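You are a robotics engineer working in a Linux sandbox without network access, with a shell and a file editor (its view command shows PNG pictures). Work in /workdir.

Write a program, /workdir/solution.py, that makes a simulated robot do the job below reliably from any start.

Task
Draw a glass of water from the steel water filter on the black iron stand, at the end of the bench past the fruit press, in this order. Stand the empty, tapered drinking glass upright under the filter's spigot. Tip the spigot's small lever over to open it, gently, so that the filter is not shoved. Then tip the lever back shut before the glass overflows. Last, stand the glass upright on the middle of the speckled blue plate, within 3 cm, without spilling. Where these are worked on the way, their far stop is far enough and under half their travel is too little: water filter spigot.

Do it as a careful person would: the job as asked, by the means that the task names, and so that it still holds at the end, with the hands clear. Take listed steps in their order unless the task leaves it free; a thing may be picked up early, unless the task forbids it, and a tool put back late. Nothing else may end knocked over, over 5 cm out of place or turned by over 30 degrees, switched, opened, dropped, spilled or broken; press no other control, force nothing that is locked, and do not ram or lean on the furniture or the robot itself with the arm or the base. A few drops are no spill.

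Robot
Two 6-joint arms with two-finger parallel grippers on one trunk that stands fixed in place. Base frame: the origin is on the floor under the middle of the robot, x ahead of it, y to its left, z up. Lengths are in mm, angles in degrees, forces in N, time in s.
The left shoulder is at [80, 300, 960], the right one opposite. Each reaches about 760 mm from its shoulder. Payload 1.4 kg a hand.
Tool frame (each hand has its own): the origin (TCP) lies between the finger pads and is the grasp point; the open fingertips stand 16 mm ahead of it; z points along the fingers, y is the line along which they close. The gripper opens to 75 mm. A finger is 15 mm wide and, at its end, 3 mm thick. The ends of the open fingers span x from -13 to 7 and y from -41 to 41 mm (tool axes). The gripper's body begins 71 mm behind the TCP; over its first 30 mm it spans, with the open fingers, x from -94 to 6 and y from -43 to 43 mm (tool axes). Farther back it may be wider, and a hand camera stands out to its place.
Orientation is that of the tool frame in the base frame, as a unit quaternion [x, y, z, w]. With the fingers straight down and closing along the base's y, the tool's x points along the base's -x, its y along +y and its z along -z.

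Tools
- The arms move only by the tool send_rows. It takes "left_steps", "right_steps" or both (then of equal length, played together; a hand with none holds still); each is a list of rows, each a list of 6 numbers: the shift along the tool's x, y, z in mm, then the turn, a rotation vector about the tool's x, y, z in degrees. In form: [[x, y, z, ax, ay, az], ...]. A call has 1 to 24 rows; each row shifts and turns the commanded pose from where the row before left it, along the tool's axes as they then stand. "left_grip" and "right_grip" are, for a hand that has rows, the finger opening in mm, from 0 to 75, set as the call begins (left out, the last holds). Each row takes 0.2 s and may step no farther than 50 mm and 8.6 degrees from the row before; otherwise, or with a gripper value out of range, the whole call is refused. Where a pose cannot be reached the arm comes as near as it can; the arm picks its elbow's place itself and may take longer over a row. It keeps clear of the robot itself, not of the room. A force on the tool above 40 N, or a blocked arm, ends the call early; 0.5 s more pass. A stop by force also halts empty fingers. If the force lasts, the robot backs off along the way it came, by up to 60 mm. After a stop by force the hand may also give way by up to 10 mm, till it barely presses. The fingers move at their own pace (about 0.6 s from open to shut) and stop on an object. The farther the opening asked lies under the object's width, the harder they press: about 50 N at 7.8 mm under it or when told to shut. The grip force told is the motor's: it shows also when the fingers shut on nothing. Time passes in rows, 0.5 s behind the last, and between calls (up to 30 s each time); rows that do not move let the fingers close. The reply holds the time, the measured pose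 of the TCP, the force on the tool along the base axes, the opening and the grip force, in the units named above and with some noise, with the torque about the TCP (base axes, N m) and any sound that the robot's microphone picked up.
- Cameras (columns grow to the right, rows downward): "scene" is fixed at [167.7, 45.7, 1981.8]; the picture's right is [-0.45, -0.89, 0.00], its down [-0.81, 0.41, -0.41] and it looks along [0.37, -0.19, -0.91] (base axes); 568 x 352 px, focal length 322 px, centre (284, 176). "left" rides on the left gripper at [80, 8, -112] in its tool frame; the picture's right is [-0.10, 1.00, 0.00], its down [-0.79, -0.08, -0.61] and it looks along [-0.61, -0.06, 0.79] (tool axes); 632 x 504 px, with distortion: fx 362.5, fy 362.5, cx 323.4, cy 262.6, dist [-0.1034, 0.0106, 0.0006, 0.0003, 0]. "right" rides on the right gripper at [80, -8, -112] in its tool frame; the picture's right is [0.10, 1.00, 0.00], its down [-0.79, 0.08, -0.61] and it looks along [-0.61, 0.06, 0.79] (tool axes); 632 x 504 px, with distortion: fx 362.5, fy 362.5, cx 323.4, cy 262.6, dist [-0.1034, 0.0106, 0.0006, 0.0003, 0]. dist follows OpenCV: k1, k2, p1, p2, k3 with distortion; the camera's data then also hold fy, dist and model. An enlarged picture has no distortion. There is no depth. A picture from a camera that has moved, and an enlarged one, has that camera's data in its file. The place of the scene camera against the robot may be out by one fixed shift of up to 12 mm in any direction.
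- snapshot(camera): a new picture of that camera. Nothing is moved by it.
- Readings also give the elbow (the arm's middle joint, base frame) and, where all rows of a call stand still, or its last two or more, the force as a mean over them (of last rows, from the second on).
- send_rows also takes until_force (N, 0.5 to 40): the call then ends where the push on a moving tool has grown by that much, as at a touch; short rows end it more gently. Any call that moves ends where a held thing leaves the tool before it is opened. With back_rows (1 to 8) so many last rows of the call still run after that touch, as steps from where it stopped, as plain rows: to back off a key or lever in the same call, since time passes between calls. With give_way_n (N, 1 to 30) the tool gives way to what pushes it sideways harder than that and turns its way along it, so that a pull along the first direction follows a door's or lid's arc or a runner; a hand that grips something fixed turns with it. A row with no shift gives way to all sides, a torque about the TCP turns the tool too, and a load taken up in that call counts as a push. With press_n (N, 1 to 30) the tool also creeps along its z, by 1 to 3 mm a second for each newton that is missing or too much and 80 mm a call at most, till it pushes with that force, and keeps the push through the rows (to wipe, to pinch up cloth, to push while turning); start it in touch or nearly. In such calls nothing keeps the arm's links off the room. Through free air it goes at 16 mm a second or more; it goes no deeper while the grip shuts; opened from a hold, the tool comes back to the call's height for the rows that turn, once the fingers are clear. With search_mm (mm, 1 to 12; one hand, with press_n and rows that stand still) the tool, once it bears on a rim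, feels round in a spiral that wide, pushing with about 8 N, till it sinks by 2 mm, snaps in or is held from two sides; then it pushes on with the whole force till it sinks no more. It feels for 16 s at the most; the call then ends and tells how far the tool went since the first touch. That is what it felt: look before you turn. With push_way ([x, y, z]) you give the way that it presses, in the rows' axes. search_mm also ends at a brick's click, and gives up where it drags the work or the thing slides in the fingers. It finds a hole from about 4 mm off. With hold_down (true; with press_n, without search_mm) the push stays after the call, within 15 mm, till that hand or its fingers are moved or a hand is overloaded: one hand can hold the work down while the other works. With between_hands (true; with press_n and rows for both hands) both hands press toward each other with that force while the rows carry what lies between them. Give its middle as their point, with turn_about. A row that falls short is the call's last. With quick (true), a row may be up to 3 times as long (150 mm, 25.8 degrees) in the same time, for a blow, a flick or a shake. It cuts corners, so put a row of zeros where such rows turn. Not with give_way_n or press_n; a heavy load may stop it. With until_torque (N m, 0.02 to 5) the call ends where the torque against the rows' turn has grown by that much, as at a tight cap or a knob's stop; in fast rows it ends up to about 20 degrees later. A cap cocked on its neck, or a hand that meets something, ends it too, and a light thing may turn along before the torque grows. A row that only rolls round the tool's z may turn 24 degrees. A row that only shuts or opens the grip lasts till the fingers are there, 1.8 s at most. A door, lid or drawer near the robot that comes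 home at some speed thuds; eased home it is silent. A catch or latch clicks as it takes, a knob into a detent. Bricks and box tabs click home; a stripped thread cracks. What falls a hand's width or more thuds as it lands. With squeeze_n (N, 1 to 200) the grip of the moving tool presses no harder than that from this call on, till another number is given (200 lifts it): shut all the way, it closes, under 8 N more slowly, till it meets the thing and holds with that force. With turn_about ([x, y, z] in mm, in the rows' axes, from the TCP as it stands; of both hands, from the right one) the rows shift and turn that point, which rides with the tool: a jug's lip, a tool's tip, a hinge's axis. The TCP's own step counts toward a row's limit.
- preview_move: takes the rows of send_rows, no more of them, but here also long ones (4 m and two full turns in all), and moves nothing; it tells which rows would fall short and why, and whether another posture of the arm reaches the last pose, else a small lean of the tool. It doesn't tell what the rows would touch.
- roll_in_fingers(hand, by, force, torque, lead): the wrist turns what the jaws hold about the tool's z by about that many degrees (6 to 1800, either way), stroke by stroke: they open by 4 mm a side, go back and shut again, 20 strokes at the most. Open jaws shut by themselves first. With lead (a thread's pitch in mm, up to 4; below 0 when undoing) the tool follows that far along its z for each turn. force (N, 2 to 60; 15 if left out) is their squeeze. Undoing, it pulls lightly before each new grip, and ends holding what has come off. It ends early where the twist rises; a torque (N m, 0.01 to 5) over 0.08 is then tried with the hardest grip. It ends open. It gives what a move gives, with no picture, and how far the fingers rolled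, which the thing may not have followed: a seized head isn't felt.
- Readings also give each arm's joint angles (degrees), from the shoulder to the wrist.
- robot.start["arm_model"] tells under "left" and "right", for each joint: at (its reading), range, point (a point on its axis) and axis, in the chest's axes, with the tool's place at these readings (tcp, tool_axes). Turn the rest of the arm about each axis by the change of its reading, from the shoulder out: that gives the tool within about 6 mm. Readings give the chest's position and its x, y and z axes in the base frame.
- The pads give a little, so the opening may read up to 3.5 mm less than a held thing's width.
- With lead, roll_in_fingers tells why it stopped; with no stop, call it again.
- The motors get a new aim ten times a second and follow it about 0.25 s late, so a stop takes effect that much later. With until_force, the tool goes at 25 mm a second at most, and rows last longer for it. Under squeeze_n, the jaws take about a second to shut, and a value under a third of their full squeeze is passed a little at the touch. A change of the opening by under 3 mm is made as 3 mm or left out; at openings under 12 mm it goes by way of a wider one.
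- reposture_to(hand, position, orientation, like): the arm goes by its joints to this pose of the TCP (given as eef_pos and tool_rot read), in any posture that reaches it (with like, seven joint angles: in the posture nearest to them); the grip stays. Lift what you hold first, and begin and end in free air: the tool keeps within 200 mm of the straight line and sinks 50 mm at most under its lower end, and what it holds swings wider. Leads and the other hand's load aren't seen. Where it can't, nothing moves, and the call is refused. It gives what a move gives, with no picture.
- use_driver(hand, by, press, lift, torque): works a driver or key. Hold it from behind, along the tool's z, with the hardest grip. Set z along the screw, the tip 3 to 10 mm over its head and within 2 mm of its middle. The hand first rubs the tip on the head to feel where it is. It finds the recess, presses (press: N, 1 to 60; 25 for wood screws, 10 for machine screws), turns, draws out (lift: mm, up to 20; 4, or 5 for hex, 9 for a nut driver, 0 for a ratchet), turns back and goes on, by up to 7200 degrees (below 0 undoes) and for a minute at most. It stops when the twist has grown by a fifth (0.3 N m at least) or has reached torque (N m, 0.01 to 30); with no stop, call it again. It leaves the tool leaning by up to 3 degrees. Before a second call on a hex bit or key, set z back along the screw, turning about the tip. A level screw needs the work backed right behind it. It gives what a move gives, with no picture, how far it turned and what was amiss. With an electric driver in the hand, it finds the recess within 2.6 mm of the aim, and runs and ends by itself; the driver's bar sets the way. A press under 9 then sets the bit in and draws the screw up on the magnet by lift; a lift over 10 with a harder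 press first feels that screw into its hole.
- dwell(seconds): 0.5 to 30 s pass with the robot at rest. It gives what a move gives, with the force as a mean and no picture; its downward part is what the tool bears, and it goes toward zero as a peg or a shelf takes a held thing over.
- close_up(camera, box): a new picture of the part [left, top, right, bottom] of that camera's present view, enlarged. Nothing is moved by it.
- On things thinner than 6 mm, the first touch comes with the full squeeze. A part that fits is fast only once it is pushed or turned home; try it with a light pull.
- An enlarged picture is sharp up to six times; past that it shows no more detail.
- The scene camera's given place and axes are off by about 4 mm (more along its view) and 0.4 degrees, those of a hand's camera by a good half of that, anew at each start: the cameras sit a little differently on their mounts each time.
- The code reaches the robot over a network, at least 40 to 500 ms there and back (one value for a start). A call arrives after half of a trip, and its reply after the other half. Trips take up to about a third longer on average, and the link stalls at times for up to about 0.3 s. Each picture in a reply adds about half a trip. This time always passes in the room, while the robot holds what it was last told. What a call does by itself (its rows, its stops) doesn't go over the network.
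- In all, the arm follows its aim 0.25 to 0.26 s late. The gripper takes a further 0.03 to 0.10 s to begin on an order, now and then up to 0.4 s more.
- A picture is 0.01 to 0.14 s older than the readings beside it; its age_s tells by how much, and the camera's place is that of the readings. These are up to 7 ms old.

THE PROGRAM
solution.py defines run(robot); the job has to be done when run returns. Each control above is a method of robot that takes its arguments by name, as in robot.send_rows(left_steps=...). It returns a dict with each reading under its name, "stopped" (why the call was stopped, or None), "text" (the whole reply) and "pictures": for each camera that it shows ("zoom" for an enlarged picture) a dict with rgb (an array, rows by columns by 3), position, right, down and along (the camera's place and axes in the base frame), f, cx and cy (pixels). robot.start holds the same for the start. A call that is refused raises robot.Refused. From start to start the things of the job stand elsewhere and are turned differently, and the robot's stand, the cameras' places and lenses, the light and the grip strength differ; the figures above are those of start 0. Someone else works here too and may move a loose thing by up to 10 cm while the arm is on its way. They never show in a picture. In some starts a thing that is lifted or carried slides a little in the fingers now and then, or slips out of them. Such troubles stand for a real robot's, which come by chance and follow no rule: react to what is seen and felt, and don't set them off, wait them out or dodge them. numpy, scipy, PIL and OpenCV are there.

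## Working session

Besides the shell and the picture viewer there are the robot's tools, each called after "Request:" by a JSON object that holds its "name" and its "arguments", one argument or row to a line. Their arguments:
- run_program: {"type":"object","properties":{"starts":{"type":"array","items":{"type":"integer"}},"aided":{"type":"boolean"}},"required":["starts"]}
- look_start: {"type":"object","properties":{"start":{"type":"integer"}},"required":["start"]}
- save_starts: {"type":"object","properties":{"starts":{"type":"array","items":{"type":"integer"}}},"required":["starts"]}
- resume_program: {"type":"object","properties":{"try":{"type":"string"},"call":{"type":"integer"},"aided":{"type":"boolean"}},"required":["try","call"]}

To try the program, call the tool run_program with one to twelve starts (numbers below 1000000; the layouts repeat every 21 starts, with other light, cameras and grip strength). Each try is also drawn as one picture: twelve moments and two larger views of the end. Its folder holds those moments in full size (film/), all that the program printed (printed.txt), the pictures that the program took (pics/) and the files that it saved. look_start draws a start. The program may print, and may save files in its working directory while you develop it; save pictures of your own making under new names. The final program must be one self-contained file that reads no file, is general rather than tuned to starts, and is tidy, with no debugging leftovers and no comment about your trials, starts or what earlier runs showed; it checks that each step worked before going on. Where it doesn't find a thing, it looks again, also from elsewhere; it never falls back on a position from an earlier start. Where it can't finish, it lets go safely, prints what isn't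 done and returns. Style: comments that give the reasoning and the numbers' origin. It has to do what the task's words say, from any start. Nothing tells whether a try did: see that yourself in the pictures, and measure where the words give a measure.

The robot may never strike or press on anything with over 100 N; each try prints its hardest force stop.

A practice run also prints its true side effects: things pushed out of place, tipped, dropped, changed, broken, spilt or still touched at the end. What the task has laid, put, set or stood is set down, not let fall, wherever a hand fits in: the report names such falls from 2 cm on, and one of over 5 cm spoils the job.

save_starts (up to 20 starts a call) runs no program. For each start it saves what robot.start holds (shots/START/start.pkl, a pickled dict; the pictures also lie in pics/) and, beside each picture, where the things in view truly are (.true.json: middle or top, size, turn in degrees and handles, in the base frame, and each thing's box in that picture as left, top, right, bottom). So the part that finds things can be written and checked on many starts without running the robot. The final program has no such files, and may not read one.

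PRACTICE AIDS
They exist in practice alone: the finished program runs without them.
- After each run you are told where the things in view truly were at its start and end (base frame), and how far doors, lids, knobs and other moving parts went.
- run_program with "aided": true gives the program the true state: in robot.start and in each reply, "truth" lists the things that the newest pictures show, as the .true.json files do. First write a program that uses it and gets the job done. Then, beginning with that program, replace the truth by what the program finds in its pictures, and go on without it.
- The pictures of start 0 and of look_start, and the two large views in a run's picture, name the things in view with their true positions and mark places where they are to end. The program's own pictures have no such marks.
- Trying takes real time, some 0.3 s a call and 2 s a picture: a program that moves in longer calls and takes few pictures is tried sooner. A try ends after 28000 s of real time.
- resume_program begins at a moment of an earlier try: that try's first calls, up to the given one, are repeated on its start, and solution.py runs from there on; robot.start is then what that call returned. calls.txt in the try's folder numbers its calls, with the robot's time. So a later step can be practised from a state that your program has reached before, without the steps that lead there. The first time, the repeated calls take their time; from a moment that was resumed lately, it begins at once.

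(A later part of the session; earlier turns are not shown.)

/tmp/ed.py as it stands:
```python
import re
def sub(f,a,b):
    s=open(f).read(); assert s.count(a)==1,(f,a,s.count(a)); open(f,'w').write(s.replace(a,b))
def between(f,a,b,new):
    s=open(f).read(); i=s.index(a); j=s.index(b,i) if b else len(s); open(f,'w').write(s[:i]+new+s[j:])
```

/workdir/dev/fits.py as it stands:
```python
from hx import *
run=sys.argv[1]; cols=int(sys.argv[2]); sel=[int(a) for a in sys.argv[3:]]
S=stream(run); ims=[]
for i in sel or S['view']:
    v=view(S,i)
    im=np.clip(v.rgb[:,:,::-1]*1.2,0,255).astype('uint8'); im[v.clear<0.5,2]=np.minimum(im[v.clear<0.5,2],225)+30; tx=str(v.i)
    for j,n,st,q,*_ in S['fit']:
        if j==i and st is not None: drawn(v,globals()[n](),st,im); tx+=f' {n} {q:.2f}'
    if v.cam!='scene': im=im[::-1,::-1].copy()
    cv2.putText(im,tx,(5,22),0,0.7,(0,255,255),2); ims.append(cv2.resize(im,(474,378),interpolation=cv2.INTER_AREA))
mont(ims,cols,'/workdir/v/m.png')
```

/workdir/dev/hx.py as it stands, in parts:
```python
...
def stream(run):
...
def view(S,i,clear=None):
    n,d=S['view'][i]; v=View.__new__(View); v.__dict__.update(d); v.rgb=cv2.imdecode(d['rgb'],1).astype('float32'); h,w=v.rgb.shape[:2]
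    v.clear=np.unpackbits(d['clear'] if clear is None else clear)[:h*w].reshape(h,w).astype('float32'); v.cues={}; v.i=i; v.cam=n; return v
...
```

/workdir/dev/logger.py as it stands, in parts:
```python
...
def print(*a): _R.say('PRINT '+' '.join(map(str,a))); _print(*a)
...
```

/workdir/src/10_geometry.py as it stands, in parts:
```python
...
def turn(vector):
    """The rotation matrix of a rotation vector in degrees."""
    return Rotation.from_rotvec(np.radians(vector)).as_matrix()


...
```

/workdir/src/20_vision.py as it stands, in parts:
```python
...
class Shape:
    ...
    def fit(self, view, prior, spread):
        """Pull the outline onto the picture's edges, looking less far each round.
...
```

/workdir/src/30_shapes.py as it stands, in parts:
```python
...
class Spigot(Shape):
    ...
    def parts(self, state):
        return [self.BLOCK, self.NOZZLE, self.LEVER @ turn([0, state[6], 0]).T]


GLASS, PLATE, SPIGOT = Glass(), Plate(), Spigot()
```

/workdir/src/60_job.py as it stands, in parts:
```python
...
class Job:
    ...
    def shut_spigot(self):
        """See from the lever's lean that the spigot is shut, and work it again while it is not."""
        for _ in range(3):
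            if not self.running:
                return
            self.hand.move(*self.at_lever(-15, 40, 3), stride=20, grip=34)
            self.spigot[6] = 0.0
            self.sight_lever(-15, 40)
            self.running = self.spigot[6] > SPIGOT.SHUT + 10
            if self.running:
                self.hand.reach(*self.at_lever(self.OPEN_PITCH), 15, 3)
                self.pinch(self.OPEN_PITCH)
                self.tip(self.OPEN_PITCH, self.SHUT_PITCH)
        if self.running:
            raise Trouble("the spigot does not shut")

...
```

Request:
{"name": "run_program", "arguments": {
  "starts": [20,38,63,65,106,118,1013,5006],
  "aided": true
}}

```text
start 20: the program ran to its end; ended at 179 s after 127 calls; force stops 0; side effects: none; picture: runs/026_start20/film.png
truly, at the start (base frame, mm): drinking glass middle [488.0, -261.0, 968.0], turned -30.0 degrees; spot under the filter spigot top [685.0, -450.0, 910.0], turned -90.0 degrees; dinner plate middle [505.0, -21.0, 921.0], turned 88.0 degrees; mug middle [471.0, 367.0, 954.0], turned 180.0 degrees; coffee bean jar middle [500.0, 177.0, 960.0], turned 90.0 degrees; dent corn jar middle [500.0, 507.0, 960.0], turned 90.0 degrees; mug middle [610.0, 296.0, 954.0], turned 90.0 degrees; venison cube middle [486.0, 612.0, 930.0], turned 90.0 degrees; fifth bench cabinet drawer middle [644.0, -230.0, 755.0], slid to 0.0 (shut 0.0, open 410.0); venison cube middle [515.0, 612.0, 930.0], turned 90.0 degrees; meat bowl middle [500.0, 627.0, 933.0], turned 90.0 degrees; venison cube middle [486.0, 641.0, 930.0], turned 90.0 degrees; venison cube middle [515.0, 641.0, 930.0], turned 90.0 degrees; fourth bench cabinet top drawer middle [644.0, 510.0, 755.0], slid to 0.0 (shut 0.0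, open 410.0); coffee mill crank middle [675.0, 150.0, 1073.0], turned to 0.0 degrees (shut 0.0, open 360.0)
truly, at the end (base frame, mm): drinking glass middle [504.0, -23.0, 973.0], turned 7.0 degrees; spot under the filter spigot top [685.0, -450.0, 910.0], turned -90.0 degrees; dinner plate middle [505.0, -21.0, 921.0], turned 88.0 degrees; mug middle [471.0, 367.0, 954.0], turned 180.0 degrees; coffee bean jar middle [500.0, 177.0, 960.0], turned 90.0 degrees; dent corn jar middle [500.0, 507.0, 960.0], turned 90.0 degrees; mug middle [610.0, 296.0, 954.0], turned 90.0 degrees; coffee mill crank middle [675.0, 150.0, 1073.0], turned to 0.0 degrees (shut 0.0, open 360.0); venison cube middle [486.0, 612.0, 930.0], turned 90.0 degrees; grain mill crank middle [687.0, 480.0, 1091.0], turned to 0.0 degrees (shut 0.0, open 360.0); venison cube middle [515.0, 612.0, 930.0], turned 90.0 degrees; meat bowl middle [500.0, 627.0, 933.0], turned 90.0 degrees; venison cube middle [486.0, 641.0, 930.0], turned 90.0 degrees; venison cube middle [515.0, 641.0, 930.0], turned 90.0 degrees
truly, parts that move: fifth bench cabinet drawer slides from 0 (shut) to 410 (open) mm: 0 at the start, 0 to 0 on the way, 0 at the end; fourth bench cabinet top drawer slides from 0 (shut) to 410 (open) mm: 0 at the start, 0 to 0 on the way, 0 at the end; coffee mill crank turns from 0 (shut) to 360 (open) degrees: 0 at the start, 0 to 0 on the way, 0 at the end; water filter spigot turns from 0 (shut) to 50 (open) degrees: -0 at the start, -0 to -0 on the way, 0 at the end; fruit press lever turns from 0 (shut) to 75 (open) degrees: 0 at the start, 0 to 0 on the way, 0 at the end; grain mill crank turns from 0 (shut) to 360 (open) degrees: 0 at the start, 0 to 0 on the way, 0 at the end
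The glass holds about 216 ml.
The glass stands 2 mm from the plate's middle.

start 38: the program ran to its end; ended at 181 s after 129 calls; force stops 0; side effects: none; picture: runs/026_start38/film.png
truly, at the start (base frame, mm): drinking glass middle [345.0, -260.0, 968.0], turned -56.0 degrees; spot under the filter spigot top [585.0, -450.0, 910.0], turned -90.0 degrees; dinner plate middle [516.0, 56.0, 921.0], turned -119.0 degrees; coffee bean jar middle [400.0, 390.0, 960.0], turned 90.0 degrees; mug middle [510.0, 509.0, 954.0], turned 90.0 degrees; mug middle [371.0, 580.0, 954.0], turned 180.0 degrees; coffee mill crank middle [575.0, 150.0, 1073.0], turned to 0.0 degrees (shut 0.0, open 360.0); grain mill crank middle [587.0, 480.0, 1091.0], turned to 0.0 degrees (shut 0.0, open 360.0); fourth bench cabinet top drawer middle [544.0, 510.0, 755.0], slid to 0.0 (shut 0.0, open 410.0)
truly, at the end (base frame, mm): drinking glass middle [511.0, 52.0, 973.0], turned 24.0 degrees; spot under the filter spigot top [585.0, -450.0, 910.0], turned -90.0 degrees; dinner plate middle [516.0, 56.0, 921.0], turned -119.0 degrees; coffee bean jar middle [400.0, 390.0, 960.0], turned 90.0 degrees; coffee mill crank middle [575.0, 150.0, 1073.0], turned to 0.0 degrees (shut 0.0, open 360.0); mug middle [510.0, 509.0, 954.0], turned 90.0 degrees; grain mill crank middle [587.0, 480.0, 1091.0], turned to 0.0 degrees (shut 0.0, open 360.0); mug middle [371.0, 580.0, 954.0], turned 180.0 degrees; fifth bench cabinet drawer middle [544.0, -230.0, 755.0], slid to 0.0 (shut 0.0, open 410.0); water filter middle [705.0, -450.0, 1154.0], turned -90.0 degrees
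truly, parts that move: coffee mill crank turns from 0 (shut) to 360 (open) degrees: 0 at the start, 0 to 0 on the way, 0 at the end; grain mill crank turns from 0 (shut) to 360 (open) degrees: 0 at the start, 0 to 0 on the way, 0 at the end; fourth bench cabinet top drawer slides from 0 (shut) to 410 (open) mm: 0 at the start, 0 to 0 on the way, 0 at the end; water filter spigot turns from 0 (shut) to 50 (open) degrees: -0 at the start, -0 to 0.1 on the way, 0 at the end; fruit press lever turns from 0 (shut) to 75 (open) degrees: 0 at the start, 0 to 0 on the way, 0 at the end; fifth bench cabinet drawer slides from 0 (shut) to 410 (open) mm: 0 at the start, 0 to 0 on the way, 0 at the end
The glass holds about 226 ml.
The glass stands 6 mm from the plate's middle.

start 63: the program ran to its end; ended at 177 s after 135 calls; force stops 0; side effects: none; picture: runs/026_start63/film.png
truly, at the start (base frame, mm): drinking glass middle [553.0, -144.0, 968.0], turned -28.0 degrees; spot under the filter spigot top [685.0, -450.0, 910.0], turned -90.0 degrees; dinner plate middle [520.0, 86.0, 921.0], turned 23.0 degrees; coffee bean jar middle [500.0, 341.0, 960.0], turned 90.0 degrees; mug middle [471.0, 531.0, 954.0], turned 180.0 degrees; mug middle [610.0, 460.0, 954.0], turned 90.0 degrees; fifth bench cabinet drawer middle [644.0, -230.0, 755.0], slid to 0.0 (shut 0.0, open 410.0); fourth bench cabinet top drawer middle [644.0, 510.0, 755.0], slid to 0.0 (shut 0.0, open 410.0); coffee mill crank middle [675.0, 150.0, 1073.0], turned to 0.0 degrees (shut 0.0, open 360.0)
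truly, at the end (base frame, mm): drinking glass middle [517.0, 85.0, 973.0], turned 3.0 degrees; spot under the filter spigot top [685.0, -450.0, 910.0], turned -90.0 degrees; dinner plate middle [520.0, 86.0, 921.0], turned 22.0 degrees; coffee bean jar middle [500.0, 341.0, 960.0], turned 90.0 degrees; mug middle [471.0, 531.0, 954.0], turned 180.0 degrees; mug middle [610.0, 460.0, 954.0], turned 90.0 degrees; coffee mill crank middle [675.0, 150.0, 1073.0], turned to 0.0 degrees (shut 0.0, open 360.0); baseboard heater thermostat dial middle [30.0, -597.0, 1215.0], turned to 0.0 degrees (shut 0.0, open 240.0)
truly, parts that move: fifth bench cabinet drawer slides from 0 (shut) to 410 (open) mm: 0 at the start, 0 to 0 on the way, 0 at the end; fourth bench cabinet top drawer slides from 0 (shut) to 410 (open) mm: 0 at the start, 0 to 0 on the way, 0 at the end; coffee mill crank turns from 0 (shut) to 360 (open) degrees: 0 at the start, 0 to 0 on the way, 0 at the end; water filter spigot turns from 0 (shut) to 50 (open) degrees: -0 at the start, -0 to -0 on the way, 0 at the end; baseboard heater thermostat dial turns from 0 (shut) to 240 (open) degrees: 0 at the start, 0 to 0 on the way, 0 at the end; fruit press lever turns from 0 (shut) to 75 (open) degrees: 0 at the start, 0 to 0 on the way, 0 at the end; grain mill crank turns from 0 (shut) to 360 (open) degrees: 0 at the start, 0 to 0 on the way, 0 at the end
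The glass holds about 219 ml.
The glass stands 3 mm from the plate's middle.

start 65: the program ran to its end; ended at 235 s after 170 calls; force stops 0; side effects: none; picture: runs/026_start65/film.png
truly, at the start (base frame, mm): drinking glass middle [532.0, -91.0, 968.0], turned 146.0 degrees; spot under the filter spigot top [685.0, -450.0, 910.0], turned -90.0 degrees; dinner plate middle [493.0, 119.0, 921.0], turned -87.0 degrees; coffee bean jar middle [500.0, 350.0, 960.0], turned 90.0 degrees; mug middle [471.0, 540.0, 954.0], turned 180.0 degrees; mug middle [610.0, 469.0, 954.0], turned 90.0 degrees; fifth bench cabinet drawer middle [644.0, -230.0, 755.0], slid to 0.0 (shut 0.0, open 410.0); fourth bench cabinet top drawer middle [644.0, 510.0, 755.0], slid to 0.0 (shut 0.0, open 410.0); dent corn jar middle [500.0, 680.0, 960.0], turned 90.0 degrees; coffee mill crank middle [675.0, 150.0, 1073.0], turned to 0.0 degrees (shut 0.0, open 360.0)
truly, at the end (base frame, mm): drinking glass middle [486.0, 115.0, 973.0], turned 160.0 degrees; spot under the filter spigot top [685.0, -450.0, 910.0], turned -90.0 degrees; dinner plate middle [493.0, 119.0, 921.0], turned -87.0 degrees; coffee bean jar middle [500.0, 350.0, 960.0], turned 90.0 degrees; mug middle [471.0, 540.0, 954.0], turned 180.0 degrees; mug middle [610.0, 469.0, 954.0], turned 90.0 degrees; coffee mill crank middle [675.0, 150.0, 1073.0], turned to 0.0 degrees (shut 0.0, open 360.0); grain mill crank middle [687.0, 480.0, 1091.0], turned to 0.0 degrees (shut 0.0, open 360.0); dent corn jar middle [500.0, 680.0, 960.0], turned 90.0 degrees
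truly, parts that move: fifth bench cabinet drawer slides from 0 (shut) to 410 (open) mm: 0 at the start, 0 to 0 on the way, 0 at the end; fourth bench cabinet top drawer slides from 0 (shut) to 410 (open) mm: 0 at the start, 0 to 0 on the way, 0 at the end; coffee mill crank turns from 0 (shut) to 360 (open) degrees: 0 at the start, 0 to 0 on the way, 0 at the end; water filter spigot turns from 0 (shut) to 50 (open) degrees: -0 at the start, -0 to 50 on the way, -0 at the end; baseboard heater thermostat dial turns from 0 (shut) to 240 (open) degrees: 0 at the start, 0 to 0 on the way, 0 at the end; fruit press lever turns from 0 (shut) to 75 (open) degrees: 0 at the start, 0 to 0 on the way, 0 at the end; grain mill crank turns from 0 (shut) to 360 (open) degrees: 0 at the start, 0 to 0 on the way, 0 at the end
Trouble: the glass does not stand under the nozzle
The glass holds about 219 ml.
The glass stands 8 mm from the plate's middle.

start 106: the program ran to its end; ended at 166 s after 121 calls; force stops 0; side effects: none; picture: runs/026_start106/film.png
truly, at the start (base frame, mm): drinking glass middle [536.0, -243.0, 968.0], turned 88.0 degrees; spot under the filter spigot top [685.0, -450.0, 910.0], turned -90.0 degrees; dinner plate middle [501.0, -8.0, 921.0], turned 172.0 degrees; mug middle [471.0, 360.0, 954.0], turned 180.0 degrees; coffee bean jar middle [500.0, 170.0, 960.0], turned 90.0 degrees; dent corn jar middle [500.0, 500.0, 960.0], turned 90.0 degrees; mug middle [610.0, 289.0, 954.0], turned 90.0 degrees; venison cube middle [486.0, 605.0, 930.0], turned 90.0 degrees; fifth bench cabinet drawer middle [644.0, -230.0, 755.0], slid to 0.0 (shut 0.0, open 410.0); venison cube middle [515.0, 605.0, 930.0], turned 90.0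 degrees; meat bowl middle [500.0, 620.0, 933.0], turned 90.0 degrees; venison cube middle [486.0, 634.0, 930.0], turned 90.0 degrees; venison cube middle [515.0, 634.0, 930.0], turned 90.0 degrees; fourth bench cabinet top drawer middle [644.0, 510.0, 755.0], slid to 0.0 (shut 0.0, open 410.0); coffee mill crank middle [675.0, 150.0, 1073.0], turned to 0.0 degrees (shut 0.0, open 360.0)
truly, at the end (base frame, mm): drinking glass middle [497.0, -9.0, 973.0], turned 111.0 degrees; spot under the filter spigot top [685.0, -450.0, 910.0], turned -90.0 degrees; dinner plate middle [501.0, -8.0, 921.0], turned 172.0 degrees; mug middle [471.0, 360.0, 954.0], turned 180.0 degrees; coffee bean jar middle [500.0, 170.0, 960.0], turned 90.0 degrees; dent corn jar middle [500.0, 500.0, 960.0], turned 90.0 degrees; mug middle [610.0, 289.0, 954.0], turned 90.0 degrees; coffee mill crank middle [675.0, 150.0, 1073.0], turned to 0.0 degrees (shut 0.0, open 360.0); venison cube middle [486.0, 605.0, 930.0], turned 90.0 degrees; venison cube middle [515.0, 605.0, 930.0], turned 90.0 degrees; meat bowl middle [500.0, 620.0, 933.0], turned 90.0 degrees; grain mill crank middle [687.0, 480.0, 1091.0], turned to 0.0 degrees (shut 0.0, open 360.0); venison cube middle [486.0, 634.0, 930.0], turned 90.0 degrees; venison cube middle [515.0, 634.0, 930.0], turned 90.0 degrees; baseboard heater thermostat dial middle [30.0, -597.0, 1215.0], turned to 0.0 degrees (shut 0.0, open 240.0)
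truly, parts that move: fifth bench cabinet drawer slides from 0 (shut) to 410 (open) mm: 0 at the start, 0 to 0 on the way, 0 at the end; fourth bench cabinet top drawer slides from 0 (shut) to 410 (open) mm: 0 at the start, 0 to 0 on the way, 0 at the end; coffee mill crank turns from 0 (shut) to 360 (open) degrees: 0 at the start, 0 to 0 on the way, 0 at the end; water filter spigot turns from 0 (shut) to 50 (open) degrees: -0 at the start, -0 to -0 on the way, 0 at the end; baseboard heater thermostat dial turns from 0 (shut) to 240 (open) degrees: 0 at the start, 0 to 0 on the way, 0 at the end; fruit press lever turns from 0 (shut) to 75 (open) degrees: 0 at the start, 0 to 0 on the way, 0 at the end; grain mill crank turns from 0 (shut) to 360 (open) degrees: 0 at the start, 0 to 0 on the way, 0 at the end
The glass holds about 216 ml.
The glass stands 4 mm from the plate's middle.

start 118: the program ran to its end; ended at 213 s after 124 calls; force stops 0; side effects: none; picture: runs/026_start118/film.png
truly, at the start (base frame, mm): drinking glass middle [485.0, -352.0, 968.0], turned 179.0 degrees; spot under the filter spigot top [685.0, -450.0, 910.0], turned -90.0 degrees; water filter spigot middle [690.0, -450.0, 1116.0], turned to -0.0 degrees (shut 0.0, open 50.0); dinner plate middle [516.0, -48.0, 921.0], turned -104.0 degrees; coffee bean jar middle [500.0, 271.0, 960.0], turned 90.0 degrees; mug middle [471.0, 461.0, 954.0], turned 180.0 degrees; mug middle [610.0, 390.0, 954.0], turned 90.0 degrees; fifth bench cabinet drawer middle [644.0, -230.0, 755.0], slid to 0.0 (shut 0.0, open 410.0); fourth bench cabinet top drawer middle [644.0, 510.0, 755.0], slid to 0.0 (shut 0.0, open 410.0); coffee mill crank middle [675.0, 150.0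, 1073.0], turned to 0.0 degrees (shut 0.0, open 360.0)
truly, at the end (base frame, mm): drinking glass middle [512.0, -47.0, 973.0], turned -149.0 degrees; spot under the filter spigot top [685.0, -450.0, 910.0], turned -90.0 degrees; water filter spigot middle [691.0, -450.0, 1116.0], turned to 0.0 degrees (shut 0.0, open 50.0); dinner plate middle [516.0, -48.0, 921.0], turned -104.0 degrees; coffee bean jar middle [500.0, 271.0, 960.0], turned 90.0 degrees; mug middle [471.0, 461.0, 954.0], turned 180.0 degrees; mug middle [610.0, 390.0, 954.0], turned 90.0 degrees; coffee mill crank middle [675.0, 150.0, 1073.0], turned to 0.0 degrees (shut 0.0, open 360.0)
truly, parts that move: water filter spigot turns from 0 (shut) to 50 (open) degrees: -0 at the start, -0 to 50 on the way, 0 at the end; fifth bench cabinet drawer slides from 0 (shut) to 410 (open) mm: 0 at the start, 0 to 0 on the way, 0 at the end; fourth bench cabinet top drawer slides from 0 (shut) to 410 (open) mm: 0 at the start, 0 to 0 on the way, 0 at the end; coffee mill crank turns from 0 (shut) to 360 (open) degrees: 0 at the start, 0 to 0 on the way, 0 at the end; fruit press lever turns from 0 (shut) to 75 (open) degrees: 0 at the start, 0 to 0 on the way, 0 at the end; grain mill crank turns from 0 (shut) to 360 (open) degrees: 0 at the start, 0 to 0 on the way, 0 at the end
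The glass holds about 219 ml.
The glass stands 4 mm from the plate's middle.

start 1013: the program ran to its end; ended at 199 s after 127 calls; force stops 0; side effects: none; picture: runs/026_start1013/film.png
truly, at the start (base frame, mm): drinking glass middle [559.0, -404.0, 968.0], turned 20.0 degrees; spot under the filter spigot top [685.0, -450.0, 910.0], turned -90.0 degrees; dinner plate middle [608.0, 39.0, 921.0], turned -74.0 degrees; coffee bean jar middle [529.0, 230.0, 960.0], turned 90.0 degrees; mug middle [500.0, 420.0, 954.0], turned 180.0 degrees; mug middle [639.0, 349.0, 954.0], turned 90.0 degrees; dent corn jar middle [529.0, 560.0, 960.0], turned 90.0 degrees; fifth bench cabinet drawer middle [644.0, -230.0, 755.0], slid to 0.0 (shut 0.0, open 410.0); fourth bench cabinet top drawer middle [644.0, 510.0, 755.0], slid to 0.0 (shut 0.0, open 410.0); coffee mill crank middle [675.0, 150.0, 1073.0], turned to 0.0 degrees (shut 0.0, open 360.0)
truly, at the end (base frame, mm): drinking glass middle [602.0, 39.0, 973.0], turned 62.0 degrees; spot under the filter spigot top [685.0, -450.0, 910.0], turned -90.0 degrees; dinner plate middle [608.0, 39.0, 921.0], turned -74.0 degrees; coffee bean jar middle [529.0, 230.0, 960.0], turned 90.0 degrees; mug middle [500.0, 420.0, 954.0], turned 180.0 degrees; mug middle [639.0, 349.0, 954.0], turned 90.0 degrees; dent corn jar middle [529.0, 560.0, 960.0], turned 90.0 degrees; coffee mill crank middle [675.0, 150.0, 1073.0], turned to 0.0 degrees (shut 0.0, open 360.0); grain mill crank middle [687.0, 480.0, 1091.0], turned to 0.0 degrees (shut 0.0, open 360.0)
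truly, parts that move: fifth bench cabinet drawer slides from 0 (shut) to 410 (open) mm: 0 at the start, 0 to 0 on the way, 0 at the end; fourth bench cabinet top drawer slides from 0 (shut) to 410 (open) mm: 0 at the start, 0 to 0 on the way, 0 at the end; coffee mill crank turns from 0 (shut) to 360 (open) degrees: 0 at the start, 0 to 0 on the way, 0 at the end; water filter spigot turns from 0 (shut) to 50 (open) degrees: -0 at the start, -0 to -0 on the way, 0 at the end; baseboard heater thermostat dial turns from 0 (shut) to 240 (open) degrees: 0 at the start, 0 to 0 on the way, 0 at the end; fruit press lever turns from 0 (shut) to 75 (open) degrees: 0 at the start, 0 to 0 on the way, 0 at the end; grain mill crank turns from 0 (shut) to 360 (open) degrees: 0 at the start, 0 to 0 on the way, 0 at the end
The glass holds about 229 ml.
The glass stands 5 mm from the plate's middle.

start 5006: the program ran to its end; ended at 231 s after 126 calls; force stops 0; side effects: none; picture: runs/026_start5006/film.png
truly, at the start (base frame, mm): drinking glass middle [470.0, -281.0, 968.0], turned 22.0 degrees; spot under the filter spigot top [685.0, -450.0, 910.0], turned -90.0 degrees; dinner plate middle [567.0, 79.0, 921.0], turned -138.0 degrees; coffee bean jar middle [500.0, 309.0, 960.0], turned 90.0 degrees; mug middle [471.0, 499.0, 954.0], turned 180.0 degrees; mug middle [610.0, 428.0, 954.0], turned 90.0 degrees; baseboard heater thermostat dial middle [30.0, -597.0, 1215.0], turned to 0.0 degrees (shut 0.0, open 240.0); fourth bench cabinet top drawer middle [644.0, 510.0, 755.0], slid to 0.0 (shut 0.0, open 410.0); hanging scale pan middle [-200.0, -393.0, 1014.0], slid to 0.0 (shut 0.0, open 50.0); coffee mill crank middle [675.0,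 150.0, 1073.0], turned to 0.0 degrees (shut 0.0, open 360.0)
truly, at the end (base frame, mm): drinking glass middle [566.0, 81.0, 973.0], turned 73.0 degrees; spot under the filter spigot top [685.0, -450.0, 910.0], turned -90.0 degrees; dinner plate middle [567.0, 79.0, 921.0], turned -138.0 degrees; coffee bean jar middle [500.0, 309.0, 960.0], turned 90.0 degrees; mug middle [471.0, 499.0, 954.0], turned 180.0 degrees; mug middle [610.0, 428.0, 954.0], turned 90.0 degrees; coffee mill crank middle [675.0, 150.0, 1073.0], turned to 0.0 degrees (shut 0.0, open 360.0); grain mill crank middle [687.0, 480.0, 1091.0], turned to 0.0 degrees (shut 0.0, open 360.0); baseboard heater thermostat dial middle [30.0, -597.0, 1215.0], turned to 0.0 degrees (shut 0.0, open 240.0)
truly, parts that move: baseboard heater thermostat dial turns from 0 (shut) to 240 (open) degrees: 0 at the start, 0 to 0 on the way, 0 at the end; fourth bench cabinet top drawer slides from 0 (shut) to 410 (open) mm: 0 at the start, 0 to 0 on the way, 0 at the end; hanging scale pan slides from 0 (shut) to 50 (open) mm: 0 at the start, 0 to 0 on the way, 0 at the end; coffee mill crank turns from 0 (shut) to 360 (open) degrees: 0 at the start, 0 to 0 on the way, 0 at the end; water filter spigot turns from 0 (shut) to 50 (open) degrees: -0 at the start, -0 to -0 on the way, 0 at the end; fruit press lever turns from 0 (shut) to 75 (open) degrees: 0 at the start, 0 to 0 on the way, 0 at the end; fifth bench cabinet drawer slides from 0 (shut) to 410 (open) mm: 0 at the start, 0 to 0 on the way, 0 at the end; grain mill crank turns from 0 (shut) to 360 (open) degrees: 0 at the start, 0 to 0 on the way, 0 at the end
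The glass holds about 216 ml.
The glass stands 2 mm from the plate's middle.
```

```bash
cd /workdir; sed -n '1,125p' runs/026_start65/fits.txt | grep -v "carry>reach" | cut -c1-170 | head -100
```

```text
  [2] scene Plate [493 120 910] [-0.3  0.   0. ] q 1.00 err [0 1 0]
  [4] scene Spigot [ 701 -456 1099] [ -0.3   0.1   0.1 -25.6] q 0.92 err [ 6 -6 -7]
[6] 5.7 find_spigot>lift_hand>rise r [ 307 -302 1089] w 75.1 g 532 -91 910 0 
[7] 9.1 fill_glass>find_spigot>swing r [ 591 -429 1126] w 75.1 g 532 -91 910 0 
  [8] right Spigot [ 701 -461 1126] [  4.4  -4.5  -3.1 -19. ] q 0.96 err [  6 -11  20]
  [9] right Spigot [ 687 -468 1108] [ -0.1  -0.1  -3.  -21.1] q 0.95 err [ -8 -18   2]
[10] 14.6 find_glass>overlook>swing r [ 439 -121 1067] w 75.1 g 518 -141 910 0 
  [12] right Glass [ 507 -157  914] [-0.5 -0.1  0. ] q 0.80 err [-11 -16   4]
[13] 17.0 find_glass>overlook>swing r [ 414 -176 1070] w 75.1 g 518 -141 910 0 
  [15] right Glass [ 509 -159  913] [-0.2 -0.   0. ] q 0.85 err [ -9 -18   3]
[16] 20.4 stand_under_spigot>pick>reach r [ 450 -168  992] w 75.1 g 518 -141 910 0 
  [17] right Glass [ 510 -151  912] [ 1.7 -0.1  0. ] q 0.89 err [ -8 -10   2]
[18] 22.9 stand_under_spigot>pick>reach r [ 479 -153  988] w 75.1 g 518 -141 910 0 
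[19] 24.0 stand_under_spigot>pick>reach r [ 482 -154  990] w 75.1 g 518 -141 910 0 
  [20] right Glass [ 509 -155  910] [-0.3 -0.2  0. ] q 0.79 err [ -9 -14   0]
[21] 26.4 stand_under_spigot>pick>reach r [ 511 -142  990] w 75.1 g 519 -140 910 0 
  [22] right Glass [ 509 -150  909] [-0.8 -0.   0. ] q 0.78 err [-10 -10  -1]
[23] 28.3 stand_under_spigot>pick>grip r [ 510 -140  990] w 65.5 g 519 -144 909 2 
  [24] held d [ 0 -3  1  0 -1] q 0.84 err [-10  -7   1]
[25] 30.9 stand_under_spigot>carry>bear r [ 512 -141  990] w 65.5 g 520 -145 909 2 
  [27] held d [0 0 0 0 0] q 0.85 err [-10  -8   2]
  [29] held d [0 0 0 0 0] q 0.90 err [-10  -9   0]
  [31] held d [-3 -1  1  0  1] q 0.93 err [-13  -9   0]
  [33] held d [0 0 0 0 0] q 0.92 err [-14  -9   0]
  [36] held d [0 0 0 0 0] q 0.90 err [-14  -6   0]
  [38] held d [0 0 0 0 0] q 0.96 err [-14  -7   1]
  [40] held d [0 0 0 0 0] q 0.94 err [-14  -7   1]
  [42] held d [ 0 -1  0  0  0] q 0.97 err [-14  -9   1]
  [44] held d [0 0 0 0 0] q 0.98 err [-14  -6   1]
[45] 58.9 stand_under_spigot>set_down>lower r [ 686 -461  990] w 65.5 g 692 -461 910 1 
[46] 60.5 set_down>lower>bear r [ 686 -461  989] w 65.5 g 692 -461 910 1 
[47] 61.9 set_down>let_go>grip r [ 686 -462  988] w 75.1 g 693 -461 910 0 
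[48] 64.7 stand_under_spigot>set_down>let_go r [ 614 -443  990] w 75.1 g 693 -461 910 0 
[49] 66.2 fill_glass>draw_water>face_glass r [ 579 -433 1019] w 75.1 g 693 -461 910 0 
[50] 69.3 draw_water>post_watcher>rise l [ 305  300 1101] w 75.1 g 693 -461 910 0 
[51] 73.5 draw_water>post_watcher>swing l [ 408   23 1100] w 75.1 g 693 -461 910 0 
[52] 74.8 fill_glass>draw_water>post_watcher l [ 405   21 1047] w 75.1 g 693 -461 910 0 
  [53] left Glass [ 720 -510  943] [ 1.2 -4.2  0. ] q 0.90 err [ 27 -49  33]
  [54] left Glass [ 694 -463  943] [ 0.9 -3.8  0. ] q 0.87 err [ 1 -2 33]
  [55] right Glass [ 676 -472  909] [0.5 0.2 0. ] q 0.92 err [-17 -11  -1]
[56] 79.5 fill_glass>draw_water r [ 586 -453 1141] w 34.4 g 693 -461 910 0 
[57] 81.6 draw_water>sight_lever>reach r [ 623 -454 1147] w 34.4 g 693 -461 910 0 
[58] 82.6 draw_water>sight_lever>reach r [ 626 -456 1139] w 34.4 g 693 -461 910 0 
  [59] right Spigot [ 689 -461 1109] [  1.9   0.2  -2.9 -27. ] q 0.90 err [ -6 -11   3]
[60] 84.9 draw_water>sight_lever>reach r [ 649 -448 1143] w 34.4 g 693 -461 910 0 lever -0.0 695 -450 
  [61] right Spigot [ 689 -457 1112] [  0.3  -0.3  -2.4 -27. ] q 0.99 err [-6 -7  6]
PRINT Trouble: the glass does not stand under the nozzle
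[62] 86.5 get_clear>let_go>grip r [ 648 -448 1143] w 75.1 g 693 -461 910 0 
[63] 89.3 get_clear>let_go r [ 574 -445 1146] w 75.1 g 693 -461 910 0 
[64] 90.8 <lambda>>park>rise l [ 408   20 1100] w 75.1 g 693 -461 910 0 
[65] 95.0 <lambda>>park>swing l [ 325  300 1095] w 75.1 g 693 -461 910 0 
[66] 98.4 fill_glass>find_spigot>swing r [ 587 -422 1152] w 75.1 g 693 -461 910 0 
  [67] right Spigot [ 692 -463 1107] [ -1.4   0.5  -0.8 -19.5] q 0.92 err [ -3 -13   1]
  [68] right Spigot [ 690 -458 1107] [ -0.   -0.   -1.  -21.6] q 0.95 err [-5 -8  1]
[69] 102.1 find_glass>overlook>swing r [ 585 -441 1074] w 75.1 g 693 -461 910 0 
  [71] right Glass [ 677 -473  912] [-1.3  0.7  0. ] q 0.93 err [-16 -12   2]
[72] 105.2 fill_glass>draw_water>face_glass r [ 583 -436 1014] w 75.1 g 693 -461 910 0 
[73] 106.2 draw_water>post_watcher>rise l [ 327  300 1101] w 75.1 g 693 -461 910 0 
[74] 110.3 draw_water>post_watcher>swing l [ 392   21 1103] w 75.1 g 693 -461 910 0 
[75] 111.7 fill_glass>draw_water>post_watcher l [ 389   20 1046] w 75.1 g 693 -461 910 0 
  [76] left Glass [ 720 -510  946] [ 1.  -4.1  0. ] q 0.88 err [ 27 -49  36]
  [77] left Glass [ 693 -463  945] [ 0.7 -3.7  0. ] q 0.88 err [ 0 -2 35]
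  [78] right Glass [ 682 -462  913] [ 0.7 -0.8  0. ] q 0.86 err [-11  -1   3]
[79] 116.4 fill_glass>draw_water r [ 587 -454 1145] w 34.0 g 693 -461 910 0 
[80] 118.6 draw_water>sight_lever>reach r [ 629 -451 1142] w 34.0 g 693 -461 910 0 lever -0.0 695 -450 
  [81] right Spigot [ 690 -452 1108] [  0.7   0.3  -0.8 -26.7] q 0.92 err [-5 -2  2]
[82] 120.7 draw_water>sight_lever>reach r [ 647 -446 1142] w 34.0 g 693 -461 910 0 lever -0.0 695 -450 
[83] 121.7 draw_water>sight_lever>reach r [ 650 -446 1138] w 34.0 g 693 -461 910 0 lever -0.0 695 -450 
  [84] right Spigot [ 689 -452 1111] [  0.2   0.   -0.6 -27.2] q 0.99 err [-6 -2  5]
[85] 124.8 fill_glass>draw_water>reach r [ 676 -444 1139] w 34.0 g 693 -461 910 0 
[86] 125.8 fill_glass>draw_water>reach r [ 677 -447 1138] w 34.0 g 693 -461 910 0 
[87] 127.0 draw_water>pinch>grip r [ 678 -447 1135] w 11.1 g 693 -461 910 0 
  [88] left Glass [ 693 -463  945] [ 0.8 -4.   0. ] q 0.89 err [ 0 -2 35]
[90] 130.1 fill_glass>draw_water>tip r [ 695 -448 1134] w 11.1 g 693 -461 910 0 lever 34.7 695 -450 
[91] 131.1 draw_water>tip>grip r [ 694 -448 1137] w 26.3 g 693 -461 910 0 lever 50.0 695 -450 ['heard: click']
[92] 132.2 draw_water>pinch>grip r [ 694 -448 1137] w 11.8 g 693 -461 910 0 lever 50.0 695 -450 
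  [93] gauge 78
[94] 133.5 draw_water>let_run>pause r [ 694 -448 1137] w 11.8 g 693 -461 910 0 lever 50.0 695 -450 
  [95] gauge 112
[96] 134.8 draw_water>let_run>pause r [ 694 -448 1137] w 11.8 g 693 -461 910 0 lever 50.0 695 -450 
  [97] gauge 144
[98] 136.1 draw_water>let_run>pause r [ 694 -448 1137] w 11.8 g 693 -461 910 0 lever 50.0 695 -450 
[99] 138.8 fill_glass>draw_water>tip r [ 676 -446 1137] w 11.8 g 693 -461 910 0 lever 15.5 695 -450 
[100] 139.8 draw_water>tip>grip r [ 676 -446 1137] w 25.5 g 693 -461 910 0 lever 0.0 695 -450 ['heard: click']
[101] 141.3 fill_glass>draw_water>shut_spigot r [ 642 -445 1136] w 33.7 g 693 -461 910 0 
[102] 142.3 shut_spigot>sight_lever>reach r [ 641 -446 1141] w 33.7 g 693 -461 910 0 lever 0.0 695 -450 
  [103] right Spigot [ 689 -455 1111] [-0.1 -0.  -1.  -7.9] q 0.84 err [-6 -5  5]
[104] 145.0 draw_water>shut_spigot>reach r [ 691 -451 1150] w 33.7 g 693 -461 910 0 
[105] 146.1 draw_water>shut_spigot>reach r [ 693 -452 1142] w 33.7 g 693 -461 910 0 
[106] 147.1 shut_spigot>pinch>grip r [ 693 -450 1141] w 10.0 g 693 -461 910 0 
[107] 149.3 draw_water>shut_spigot>tip r [ 676 -448 1144] w 10.4 g 693 -461 910 0 lever -0.0 691 -449 
[108] 150.3 shut_spigot>tip>grip r [ 675 -450 1142] w 26.3 g 693 -461 910 0 lever -0.0 691 -449 
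[109] 151.9 fill_glass>draw_water>shut_spigot r [ 641 -450 1135] w 34.4 g 693 -461 910 0 
[110] 152.9 shut_spigot>sight_lever>reach r [ 640 -449 1144] w 34.4 g 693 -461 910 0 lever -0.0 691 -449 
  [111] right Spigot [ 685 -453 1111] [ -0.   -0.   -1.7 -26.6] q 0.88 err [-6 -4  5]
  [112] gauge 219
PRINT The glass holds about 219 ml.
[113] 155.1 draw_water>park>rise l [ 389   19 1101] w 75.1 g 693 -461 910 0 
[114] 159.1 draw_water>park>swing l [ 328  300 1101] w 75.1 g 693 -461 910 0 
[115] 160.7 fill_glass>draw_water r [ 586 -448 1147] w 74.7 g 693 -461 910 0 
```

```bash
cd /workdir/dev; python3 fits.py 026_start65 3 84 103 111; grep -h -A0 "right Spigot" ../runs/02[2-6]_*/fits.txt | wc -l; for f in ../runs/02[2-6]_*/fits.txt; do grep -A1 "shut_spigot>sight_lever" $f | grep Spigot | awk '{printf "%s ", $0}' | sed 's/right Spigot \[[^]]*\]//g'; echo; done
```

```text
266
  [76]  [  0.1  -0.    0.2 -26.2] q 0.92 err [ 6 -1  3] 
  [71]  [ -0.2   0.2  -1.1 -25.9] q 0.90 err [-14  -5   5] 
  [74]  [  0.    0.1  -0.  -26. ] q 0.91 err [-6 -1  4] 
  [71]  [ -0.1   0.1  -0.1 -26.2] q 0.88 err [ 2 10  4] 
  [73]  [  0.2  -0.3   0.6 -25.3] q 0.92 err [6 3 4] 
  [77]  [  0.1   0.3   0.6 -25.8] q 0.87 err [17  3  1] 
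  [101]  [  0.1   0.1  -0.2 -25.8] q 0.92 err [-6 -1  4] 
  [75]  [ -0.1   0.2  -0.5 -26. ] q 0.87 err [12  3 -1] 
  [102]  [  0.1   0.4   0.2 -25.7] q 0.90 err [-4  2  3] 
  [73]  [  0.2   0.2   0.6 -26.6] q 0.88 err [13  3  3] 
  [64]  [  0.2   0.1   1.7 -25.7] q 0.87 err [-16   8  10] 
  [73]  [  0.3  -0.2   0.9 -24.9] q 0.93 err [5 2 3] 
  [68]  [  0.3   0.1   1.2 -26.1] q 0.87 err [2 6 3] 
  [69]  [  0.1  -0.2  -0.1 -26.3] q 0.91 err [ 1 -3  5] 
  [75]  [ -0.1   0.3  -0.6 -25.8] q 0.87 err [3 2 1] 
  [71]  [  0.    0.3  -0.4 -25.9] q 0.88 err [-9 -2  6] 
  [74]  [  0.    0.2  -0.1 -26.1] q 0.92 err [7 2 4] 
  [71]  [  0.2   0.1  -0.  -25.9] q 0.88 err [ 2 -5  3] 
  [67]  [  0.1  -0.2   0.3 -25.8] q 0.89 err [7 3 4] 
  [72]  [  0.1   0.2   0.7 -26.4] q 0.90 err [12  6  3] 
  [71]  [  0.2  -0.    0.7 -26.2] q 0.89 err [-16   5  11] 
  [70]  [  0.2   0.1   0.3 -26. ] q 0.87 err [-5  1  5] 
  [69]  [  0.1   0.3  -0.  -25.7] q 0.87 err [-1 -3  4] 
  [73]  [ -0.    0.2   0.1 -26.2] q 0.86 err [ 4 -6  3] 
  [71]  [  0.    0.3   0.  -26.8] q 0.87 err [11  0  3] 
  [71]  [ -0.    0.3   0.  -25.9] q 0.88 err [0 8 4] 
  [77]  [ -0.1   0.3  -0.9 -25.7] q 0.89 err [ 8 -8  2] 
  [103]  [-0.1 -0.  -1.  -7.9] q 0.84 err [-6 -5  5]   [111]  [ -0.   -0.   -1.7 -26.6] q 0.88 err [-6 -4  5] 
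```

View /workdir/v/m.png

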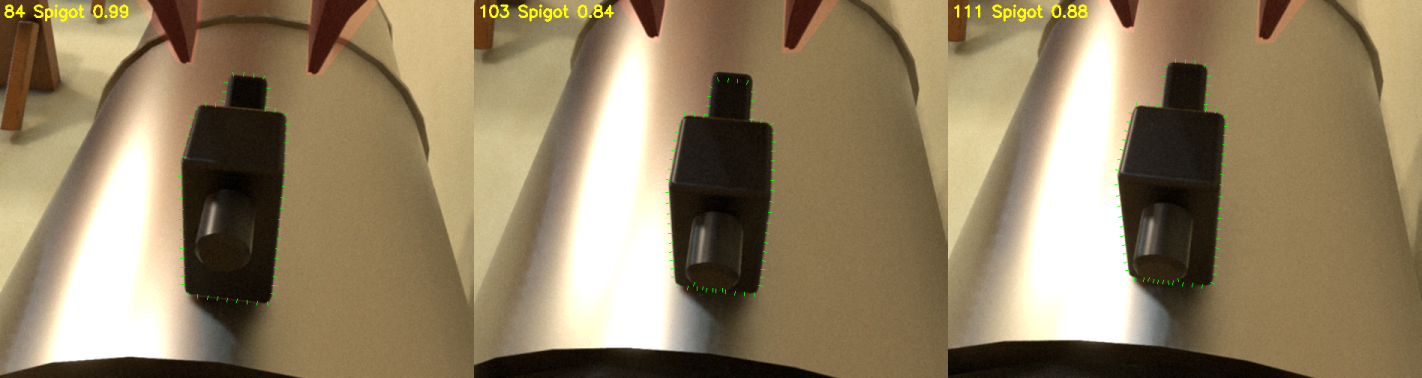

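```bash
cd /workdir; for f in runs/02[0-6]_*/fits.txt; do echo -n "$(basename $(dirname $f)) clicks $(grep -c 'heard: click' $f): "; grep -E "draw_water>tip |pinch>grip|tip>grip" $f | sed -E 's/.*(tip|grip) r \[[^]]*\] w ([0-9.]+)( g [-0-9]+ [-0-9]+ [0-9]+ [0-9]+)?( lever ([-0-9.]+) [0-9]+ [-0-9]+)?(.*)/\1 w\2 L\5 \6;/' | sed "s/\['heard: click'\]/C/" | tr '\n' ' '; echo; done
```

```text
020_start17 clicks 2: grip w11.2 L  ; tip w11.2 L35.5  ; grip w26.4 L50.0  C; grip w11.6 L50.0  ; tip w11.6 L15.0  ; grip w25.7 L0.0  C; 
020_start2 clicks 2: grip w10.8 L  ; tip w11.0 L  ; grip w25.8 L  C; grip w11.6 L  ; tip w11.6 L  ; grip w25.6 L  C; 
021_start0 clicks 2: grip w11.3 L  ; tip w11.3 L  ; grip w26.5 L  C; grip w11.7 L  ; tip w11.7 L  ; grip w25.7 L  C; 
021_start2 clicks 2: grip w11.2 L  ; tip w11.2 L  ; grip w26.2 L  C; grip w11.8 L  ; tip w11.8 L  ; grip w25.6 L  C; 
021_start4 clicks 2: grip w11.5 L  ; tip w11.5 L  ; grip w25.7 L  C; grip w11.5 L  ; tip w11.8 L  ; grip w25.7 L  C; 
022_start10 clicks 2: grip w11.4 L  ; tip w11.4 L  ; grip w26.4 L  C; grip w11.5 L  ; tip w11.8 L  ; grip w25.8 L  C; 
022_start11 clicks 2: grip w11.5 L  ; tip w11.5 L  ; grip w25.7 L  C; grip w11.8 L  ; tip w11.8 L  ; grip w25.7 L  C; 
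022_start4 clicks 2: grip w11.5 L  ; tip w11.5 L  ; grip w25.7 L  C; grip w11.8 L  ; tip w11.8 L  ; grip w25.7 L  C; 
022_start8 clicks 2: grip w11.2 L  ; tip w11.2 L34.8  ; grip w26.3 L50.0  C; grip w11.8 L50.0  ; tip w11.8 L15.3  ; grip w25.8 L0.0  C; 
023_start10 clicks 2: grip w11.0 L  ; tip w11.0 L  ; grip w26.1 L  C; grip w11.8 L  ; tip w11.8 L  ; grip w25.8 L  C; 
023_start12 clicks 2: grip w11.6 L  ; tip w11.6 L  ; grip w25.5 L  C; grip w11.6 L  ; tip w11.6 L  ; grip w25.8 L  C; 
023_start4 clicks 2: grip w11.5 L  ; tip w11.5 L  ; grip w25.7 L  C; grip w11.8 L  ; tip w11.8 L  ; grip w25.7 L  C; 
023_start9 clicks 2: grip w11.6 L  ; tip w11.6 L  ; grip w25.6 L  C; grip w11.8 L  ; tip w11.8 L  ; grip w25.8 L  C; 
024_start43 clicks 2: grip w11.5 L  ; tip w11.5 L  ; grip w25.5 L  C; grip w11.8 L  ; tip w11.8 L  ; grip w25.9 L  C; 
024_start45 clicks 2: grip w11.3 L  ; tip w11.3 L  ; grip w26.4 L  C; grip w11.6 L  ; tip w11.9 L  ; grip w25.8 L  C; 
024_start47 clicks 2: grip w11.6 L  ; tip w11.6 L34.9  ; grip w25.6 L50.0  C; grip w11.6 L50.0  ; tip w11.6 L15.2  ; grip w26.5 L0.0  C; 
024_start48 clicks 2: grip w11.5 L  ; tip w11.5 L33.9  ; grip w25.6 L50.0  C; grip w11.8 L50.0  ; tip w11.5 L16.6  ; grip w25.6 L0.0  C; 
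024_start49 clicks 2: grip w11.2 L  ; tip w11.2 L  ; grip w26.4 L  C; grip w11.6 L  ; tip w11.6 L  ; grip w25.6 L  C; 
024_start55 clicks 2: grip w11.5 L  ; tip w11.2 L  ; grip w26.3 L  C; grip w11.9 L  ; tip w11.5 L  ; grip w25.6 L  C; 
025_start14 clicks 2: grip w11.8 L  ; tip w11.8 L  ; grip w25.8 L  C; grip w11.8 L  ; tip w11.8 L  ; grip w25.8 L  C; 
025_start15 clicks 2: grip w11.7 L  ; tip w11.7 L  ; grip w25.5 L  C; grip w11.7 L  ; tip w11.7 L  ; grip w25.8 L  C; 
025_start16 clicks 2: grip w11.3 L  ; tip w11.7 L  ; grip w25.7 L  C; grip w11.7 L  ; tip w11.7 L  ; grip w25.7 L  C; 
025_start18 clicks 2: grip w11.5 L  ; tip w11.5 L  ; grip w25.6 L  C; grip w11.8 L  ; tip w11.8 L  ; grip w25.9 L  C; 
025_start19 clicks 2: grip w11.2 L  ; tip w11.2 L  ; grip w26.3 L  C; grip w11.7 L  ; tip w11.7 L  ; grip w25.7 L  C; 
025_start3 clicks 2: grip w11.6 L  ; tip w11.6 L  ; grip w25.5 L  C; grip w11.9 L  ; tip w11.9 L  ; grip w25.8 L  C; 
026_start1013 clicks 2: grip w11.7 L  ; tip w11.7 L  ; grip w25.6 L  C; grip w11.8 L  ; tip w11.8 L  ; grip w25.8 L  C; 
026_start106 clicks 2: grip w11.5 L  ; tip w11.5 L  ; grip w25.5 L  C; grip w11.8 L  ; tip w11.8 L  ; grip w25.8 L  C; 
026_start118 clicks 2: grip w11.3 L  ; tip w11.5 L34.6  ; grip w25.4 L50.0  C; grip w11.5 L50.0  ; tip w11.3 L15.2  ; grip w26.2 L0.0  C; 
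026_start20 clicks 2: grip w11.6 L  ; tip w11.6 L  ; grip w25.7 L  C; grip w11.6 L  ; tip w11.6 L  ; grip w25.7 L  C; 
026_start38 clicks 2: grip w11.1 L  ; tip w11.1 L  ; grip w26.2 L  C; grip w11.8 L  ; tip w11.8 L  ; grip w25.6 L  C; 
026_start5006 clicks 2: grip w11.6 L  ; tip w11.6 L  ; grip w25.6 L  C; grip w11.8 L  ; tip w11.8 L  ; grip w25.8 L  C; 
026_start63 clicks 2: grip w11.7 L  ; tip w11.4 L  ; grip w25.5 L  C; grip w11.7 L  ; tip w11.7 L  ; grip w25.7 L  C; 
026_start65 clicks 2: grip w11.1 L  ; tip w11.1 L34.7  ; grip w26.3 L50.0  C; grip w11.8 L50.0  ; tip w11.8 L15.5  ; grip w25.5 L0.0  C; grip w10.0 L  ; grip w26.3 L-0.0  ; 
```

```bash
cd /workdir; cat > /tmp/e3.py <<'EOF'
import sys; sys.path.insert(0,'/tmp')
from ed import *
sub('src/30_shapes.py','''        return [self.BLOCK, self.NOZZLE, self.LEVER @ turn([0, state[6], 0]).T]
''','''        return [self.BLOCK, self.NOZZLE, self.LEVER @ turn([0, state[6], 0]).T]

    def measure(self, view, guess, slack, spread):
        """Fit it with the lever at each of its ends, for a fit does not find the lever's tip from far off."""
        state, _ = super().measure(view, guess, slack, spread)
        return max((self.fit(view, np.r_[state[:6], lean], spread) for lean in (self.SHUT, self.OPEN)), key=lambda fit: fit[1])
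''')
sub('src/60_job.py',"            self.spigot[6] = 0.0\n","")
sub('src/60_job.py',"self.running = self.spigot[6] > SPIGOT.SHUT + 10","self.running = self.spigot[6] > SPIGOT.SHUT + 15")
EOF
python3 /tmp/e3.py; cat > dev/t_lever.py <<'EOF'
from hx import *
import os
for d in sorted(glob.glob('/workdir/runs/02[4-6]_*')):
    run=os.path.basename(d); S=stream(run); line=[]
    for j,n,st,q,guess,slack,spread,clear in S['fit']:
        if n!='Spigot' or q<0.7: continue
        v=view(S,j,clear)
        f=[SPIGOT.fit(v,np.r_[st[:6],l],spread) for l in (-25,25)]
        line.append(f"{f[0][0][6]:.0f}:{f[0][1]:.2f}/{f[1][0][6]:.0f}:{f[1][1]:.2f}"+('!' if f[1][1]>f[0][1] else ''))
    print(run,' '.join(line),flush=True)
EOF
cd dev; python3 t_lever.py
```

```text
024_start43 -25:0.94/28:0.87 -21:0.94/25:0.74 -22:0.95/-21:0.95 -20:0.91/-19:0.90 -24:0.92/-23:0.93! -24:0.97/-4:0.95 -26:1.00/21:1.00 -26:0.89/4:0.83
024_start45 -25:0.94/30:0.83 -21:0.94/-20:0.94 -23:0.96/-22:0.96 -24:1.00/1:0.93 -27:1.00/25:1.00 -27:0.87/16:0.80
024_start47 -25:0.89/25:0.88 -20:0.93/14:0.72 -22:0.94/-21:0.94 -26:0.92/5:0.86 -27:0.99/25:0.99 -28:0.87/-2:0.79
024_start48 -25:0.97/29:0.86 -20:0.94/-18:0.94 -22:0.96/-21:0.96 -25:0.97/9:0.93 -26:1.00/23:1.00 -25:0.92/2:0.88
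024_start49 -32:0.81/15:0.83! -21:0.93/28:0.72 -23:0.95/-22:0.94 -25:0.95/3:0.89 -26:1.00/25:1.00 -27:0.88/3:0.81
024_start55 -25:1.00/25:0.99 -20:0.90/-16:0.94! -22:0.96/-20:0.96 -27:0.91/-3:0.87 -28:1.00/25:1.00 -27:0.92/2:0.85
025_start14 -27:0.89/23:0.84 -20:0.94/26:0.78 -21:0.95/-19:0.94 -28:0.89/-5:0.84 -26:1.00/21:1.00 -26:0.86/0:0.80
025_start15 -26:0.90/24:0.75 -20:0.94/25:0.76 -21:0.95/-20:0.95 -28:0.87/-1:0.81 -26:1.00/22:1.00 -26:0.88/4:0.82
025_start16 -25:0.99/31:0.90 -19:0.94/20:0.75 -21:0.96/-20:0.96 -25:0.93/16:0.85 -27:0.99/22:1.00! -27:0.92/2:0.85
025_start18 -25:0.97/27:0.86 -18:0.94/21:0.78 -21:0.94/23:0.76 -25:0.96/24:0.89 -26:0.99/25:1.00! -26:0.88/14:0.80
025_start19 -17:0.84/16:0.86! -20:0.93/26:0.73 -22:0.96/-21:0.96 -30:0.86/10:0.80 -27:1.00/21:1.00 -26:0.89/19:0.82
025_start3 -25:0.95/29:0.87 -21:0.93/-20:0.93 -24:0.97/-23:0.96 -25:0.98/4:0.90 -27:1.00/22:1.00 -27:0.90/4:0.85
026_start1013 -26:0.80/18:0.68 -16:0.89/-15:0.89! -21:0.92/-18:0.88 -25:0.95/19:0.84 -27:0.99/21:1.00! -27:0.88/9:0.81
026_start106 -26:0.89/30:0.81 -21:0.94/26:0.73 -22:0.96/-21:0.96 -26:0.94/-0:0.88 -26:1.00/21:1.00 -26:0.87/1:0.81
026_start118 -25:1.00/25:1.00 -21:0.94/-20:0.94 -23:0.96/-21:0.97! -25:1.00/0:0.93 -26:1.00/22:1.00 -26:0.87/7:0.79
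026_start20 -25:0.71/25:0.71 -25:0.71/25:0.71 -27:0.92/17:0.86 -20:0.94/26:0.77 -22:0.96/-21:0.96 -28:0.87/4:0.76 -26:1.00/21:1.00 -27:0.86/5:0.80
026_start38 -26:0.98/22:0.83 -20:0.94/-19:0.94 -23:0.94/-22:0.94 -26:0.95/8:0.87 -27:1.00/21:1.00 -27:0.88/5:0.81
026_start5006 -27:0.94/19:0.87 -21:0.94/30:0.75 -21:0.95/-19:0.96! -26:0.94/1:0.86 -27:1.00/21:1.00 -26:0.88/1:0.80
026_start63 -26:0.96/24:0.86 -19:0.94/30:0.80 -21:0.94/-19:0.95! -26:0.90/4:0.91! -26:1.00/22:1.00 -26:0.89/2:0.84
026_start65 -26:0.93/26:0.90 -19:0.94/9:0.77 -21:0.95/26:0.78 -28:0.90/8:0.86 -27:0.99/25:1.00! -19:0.92/-16:0.94! -22:0.95/-21:0.95 -27:0.91/17:0.82 -27:0.99/25:1.00! -27:0.88/13:0.80 -27:0.88/28:0.80
```

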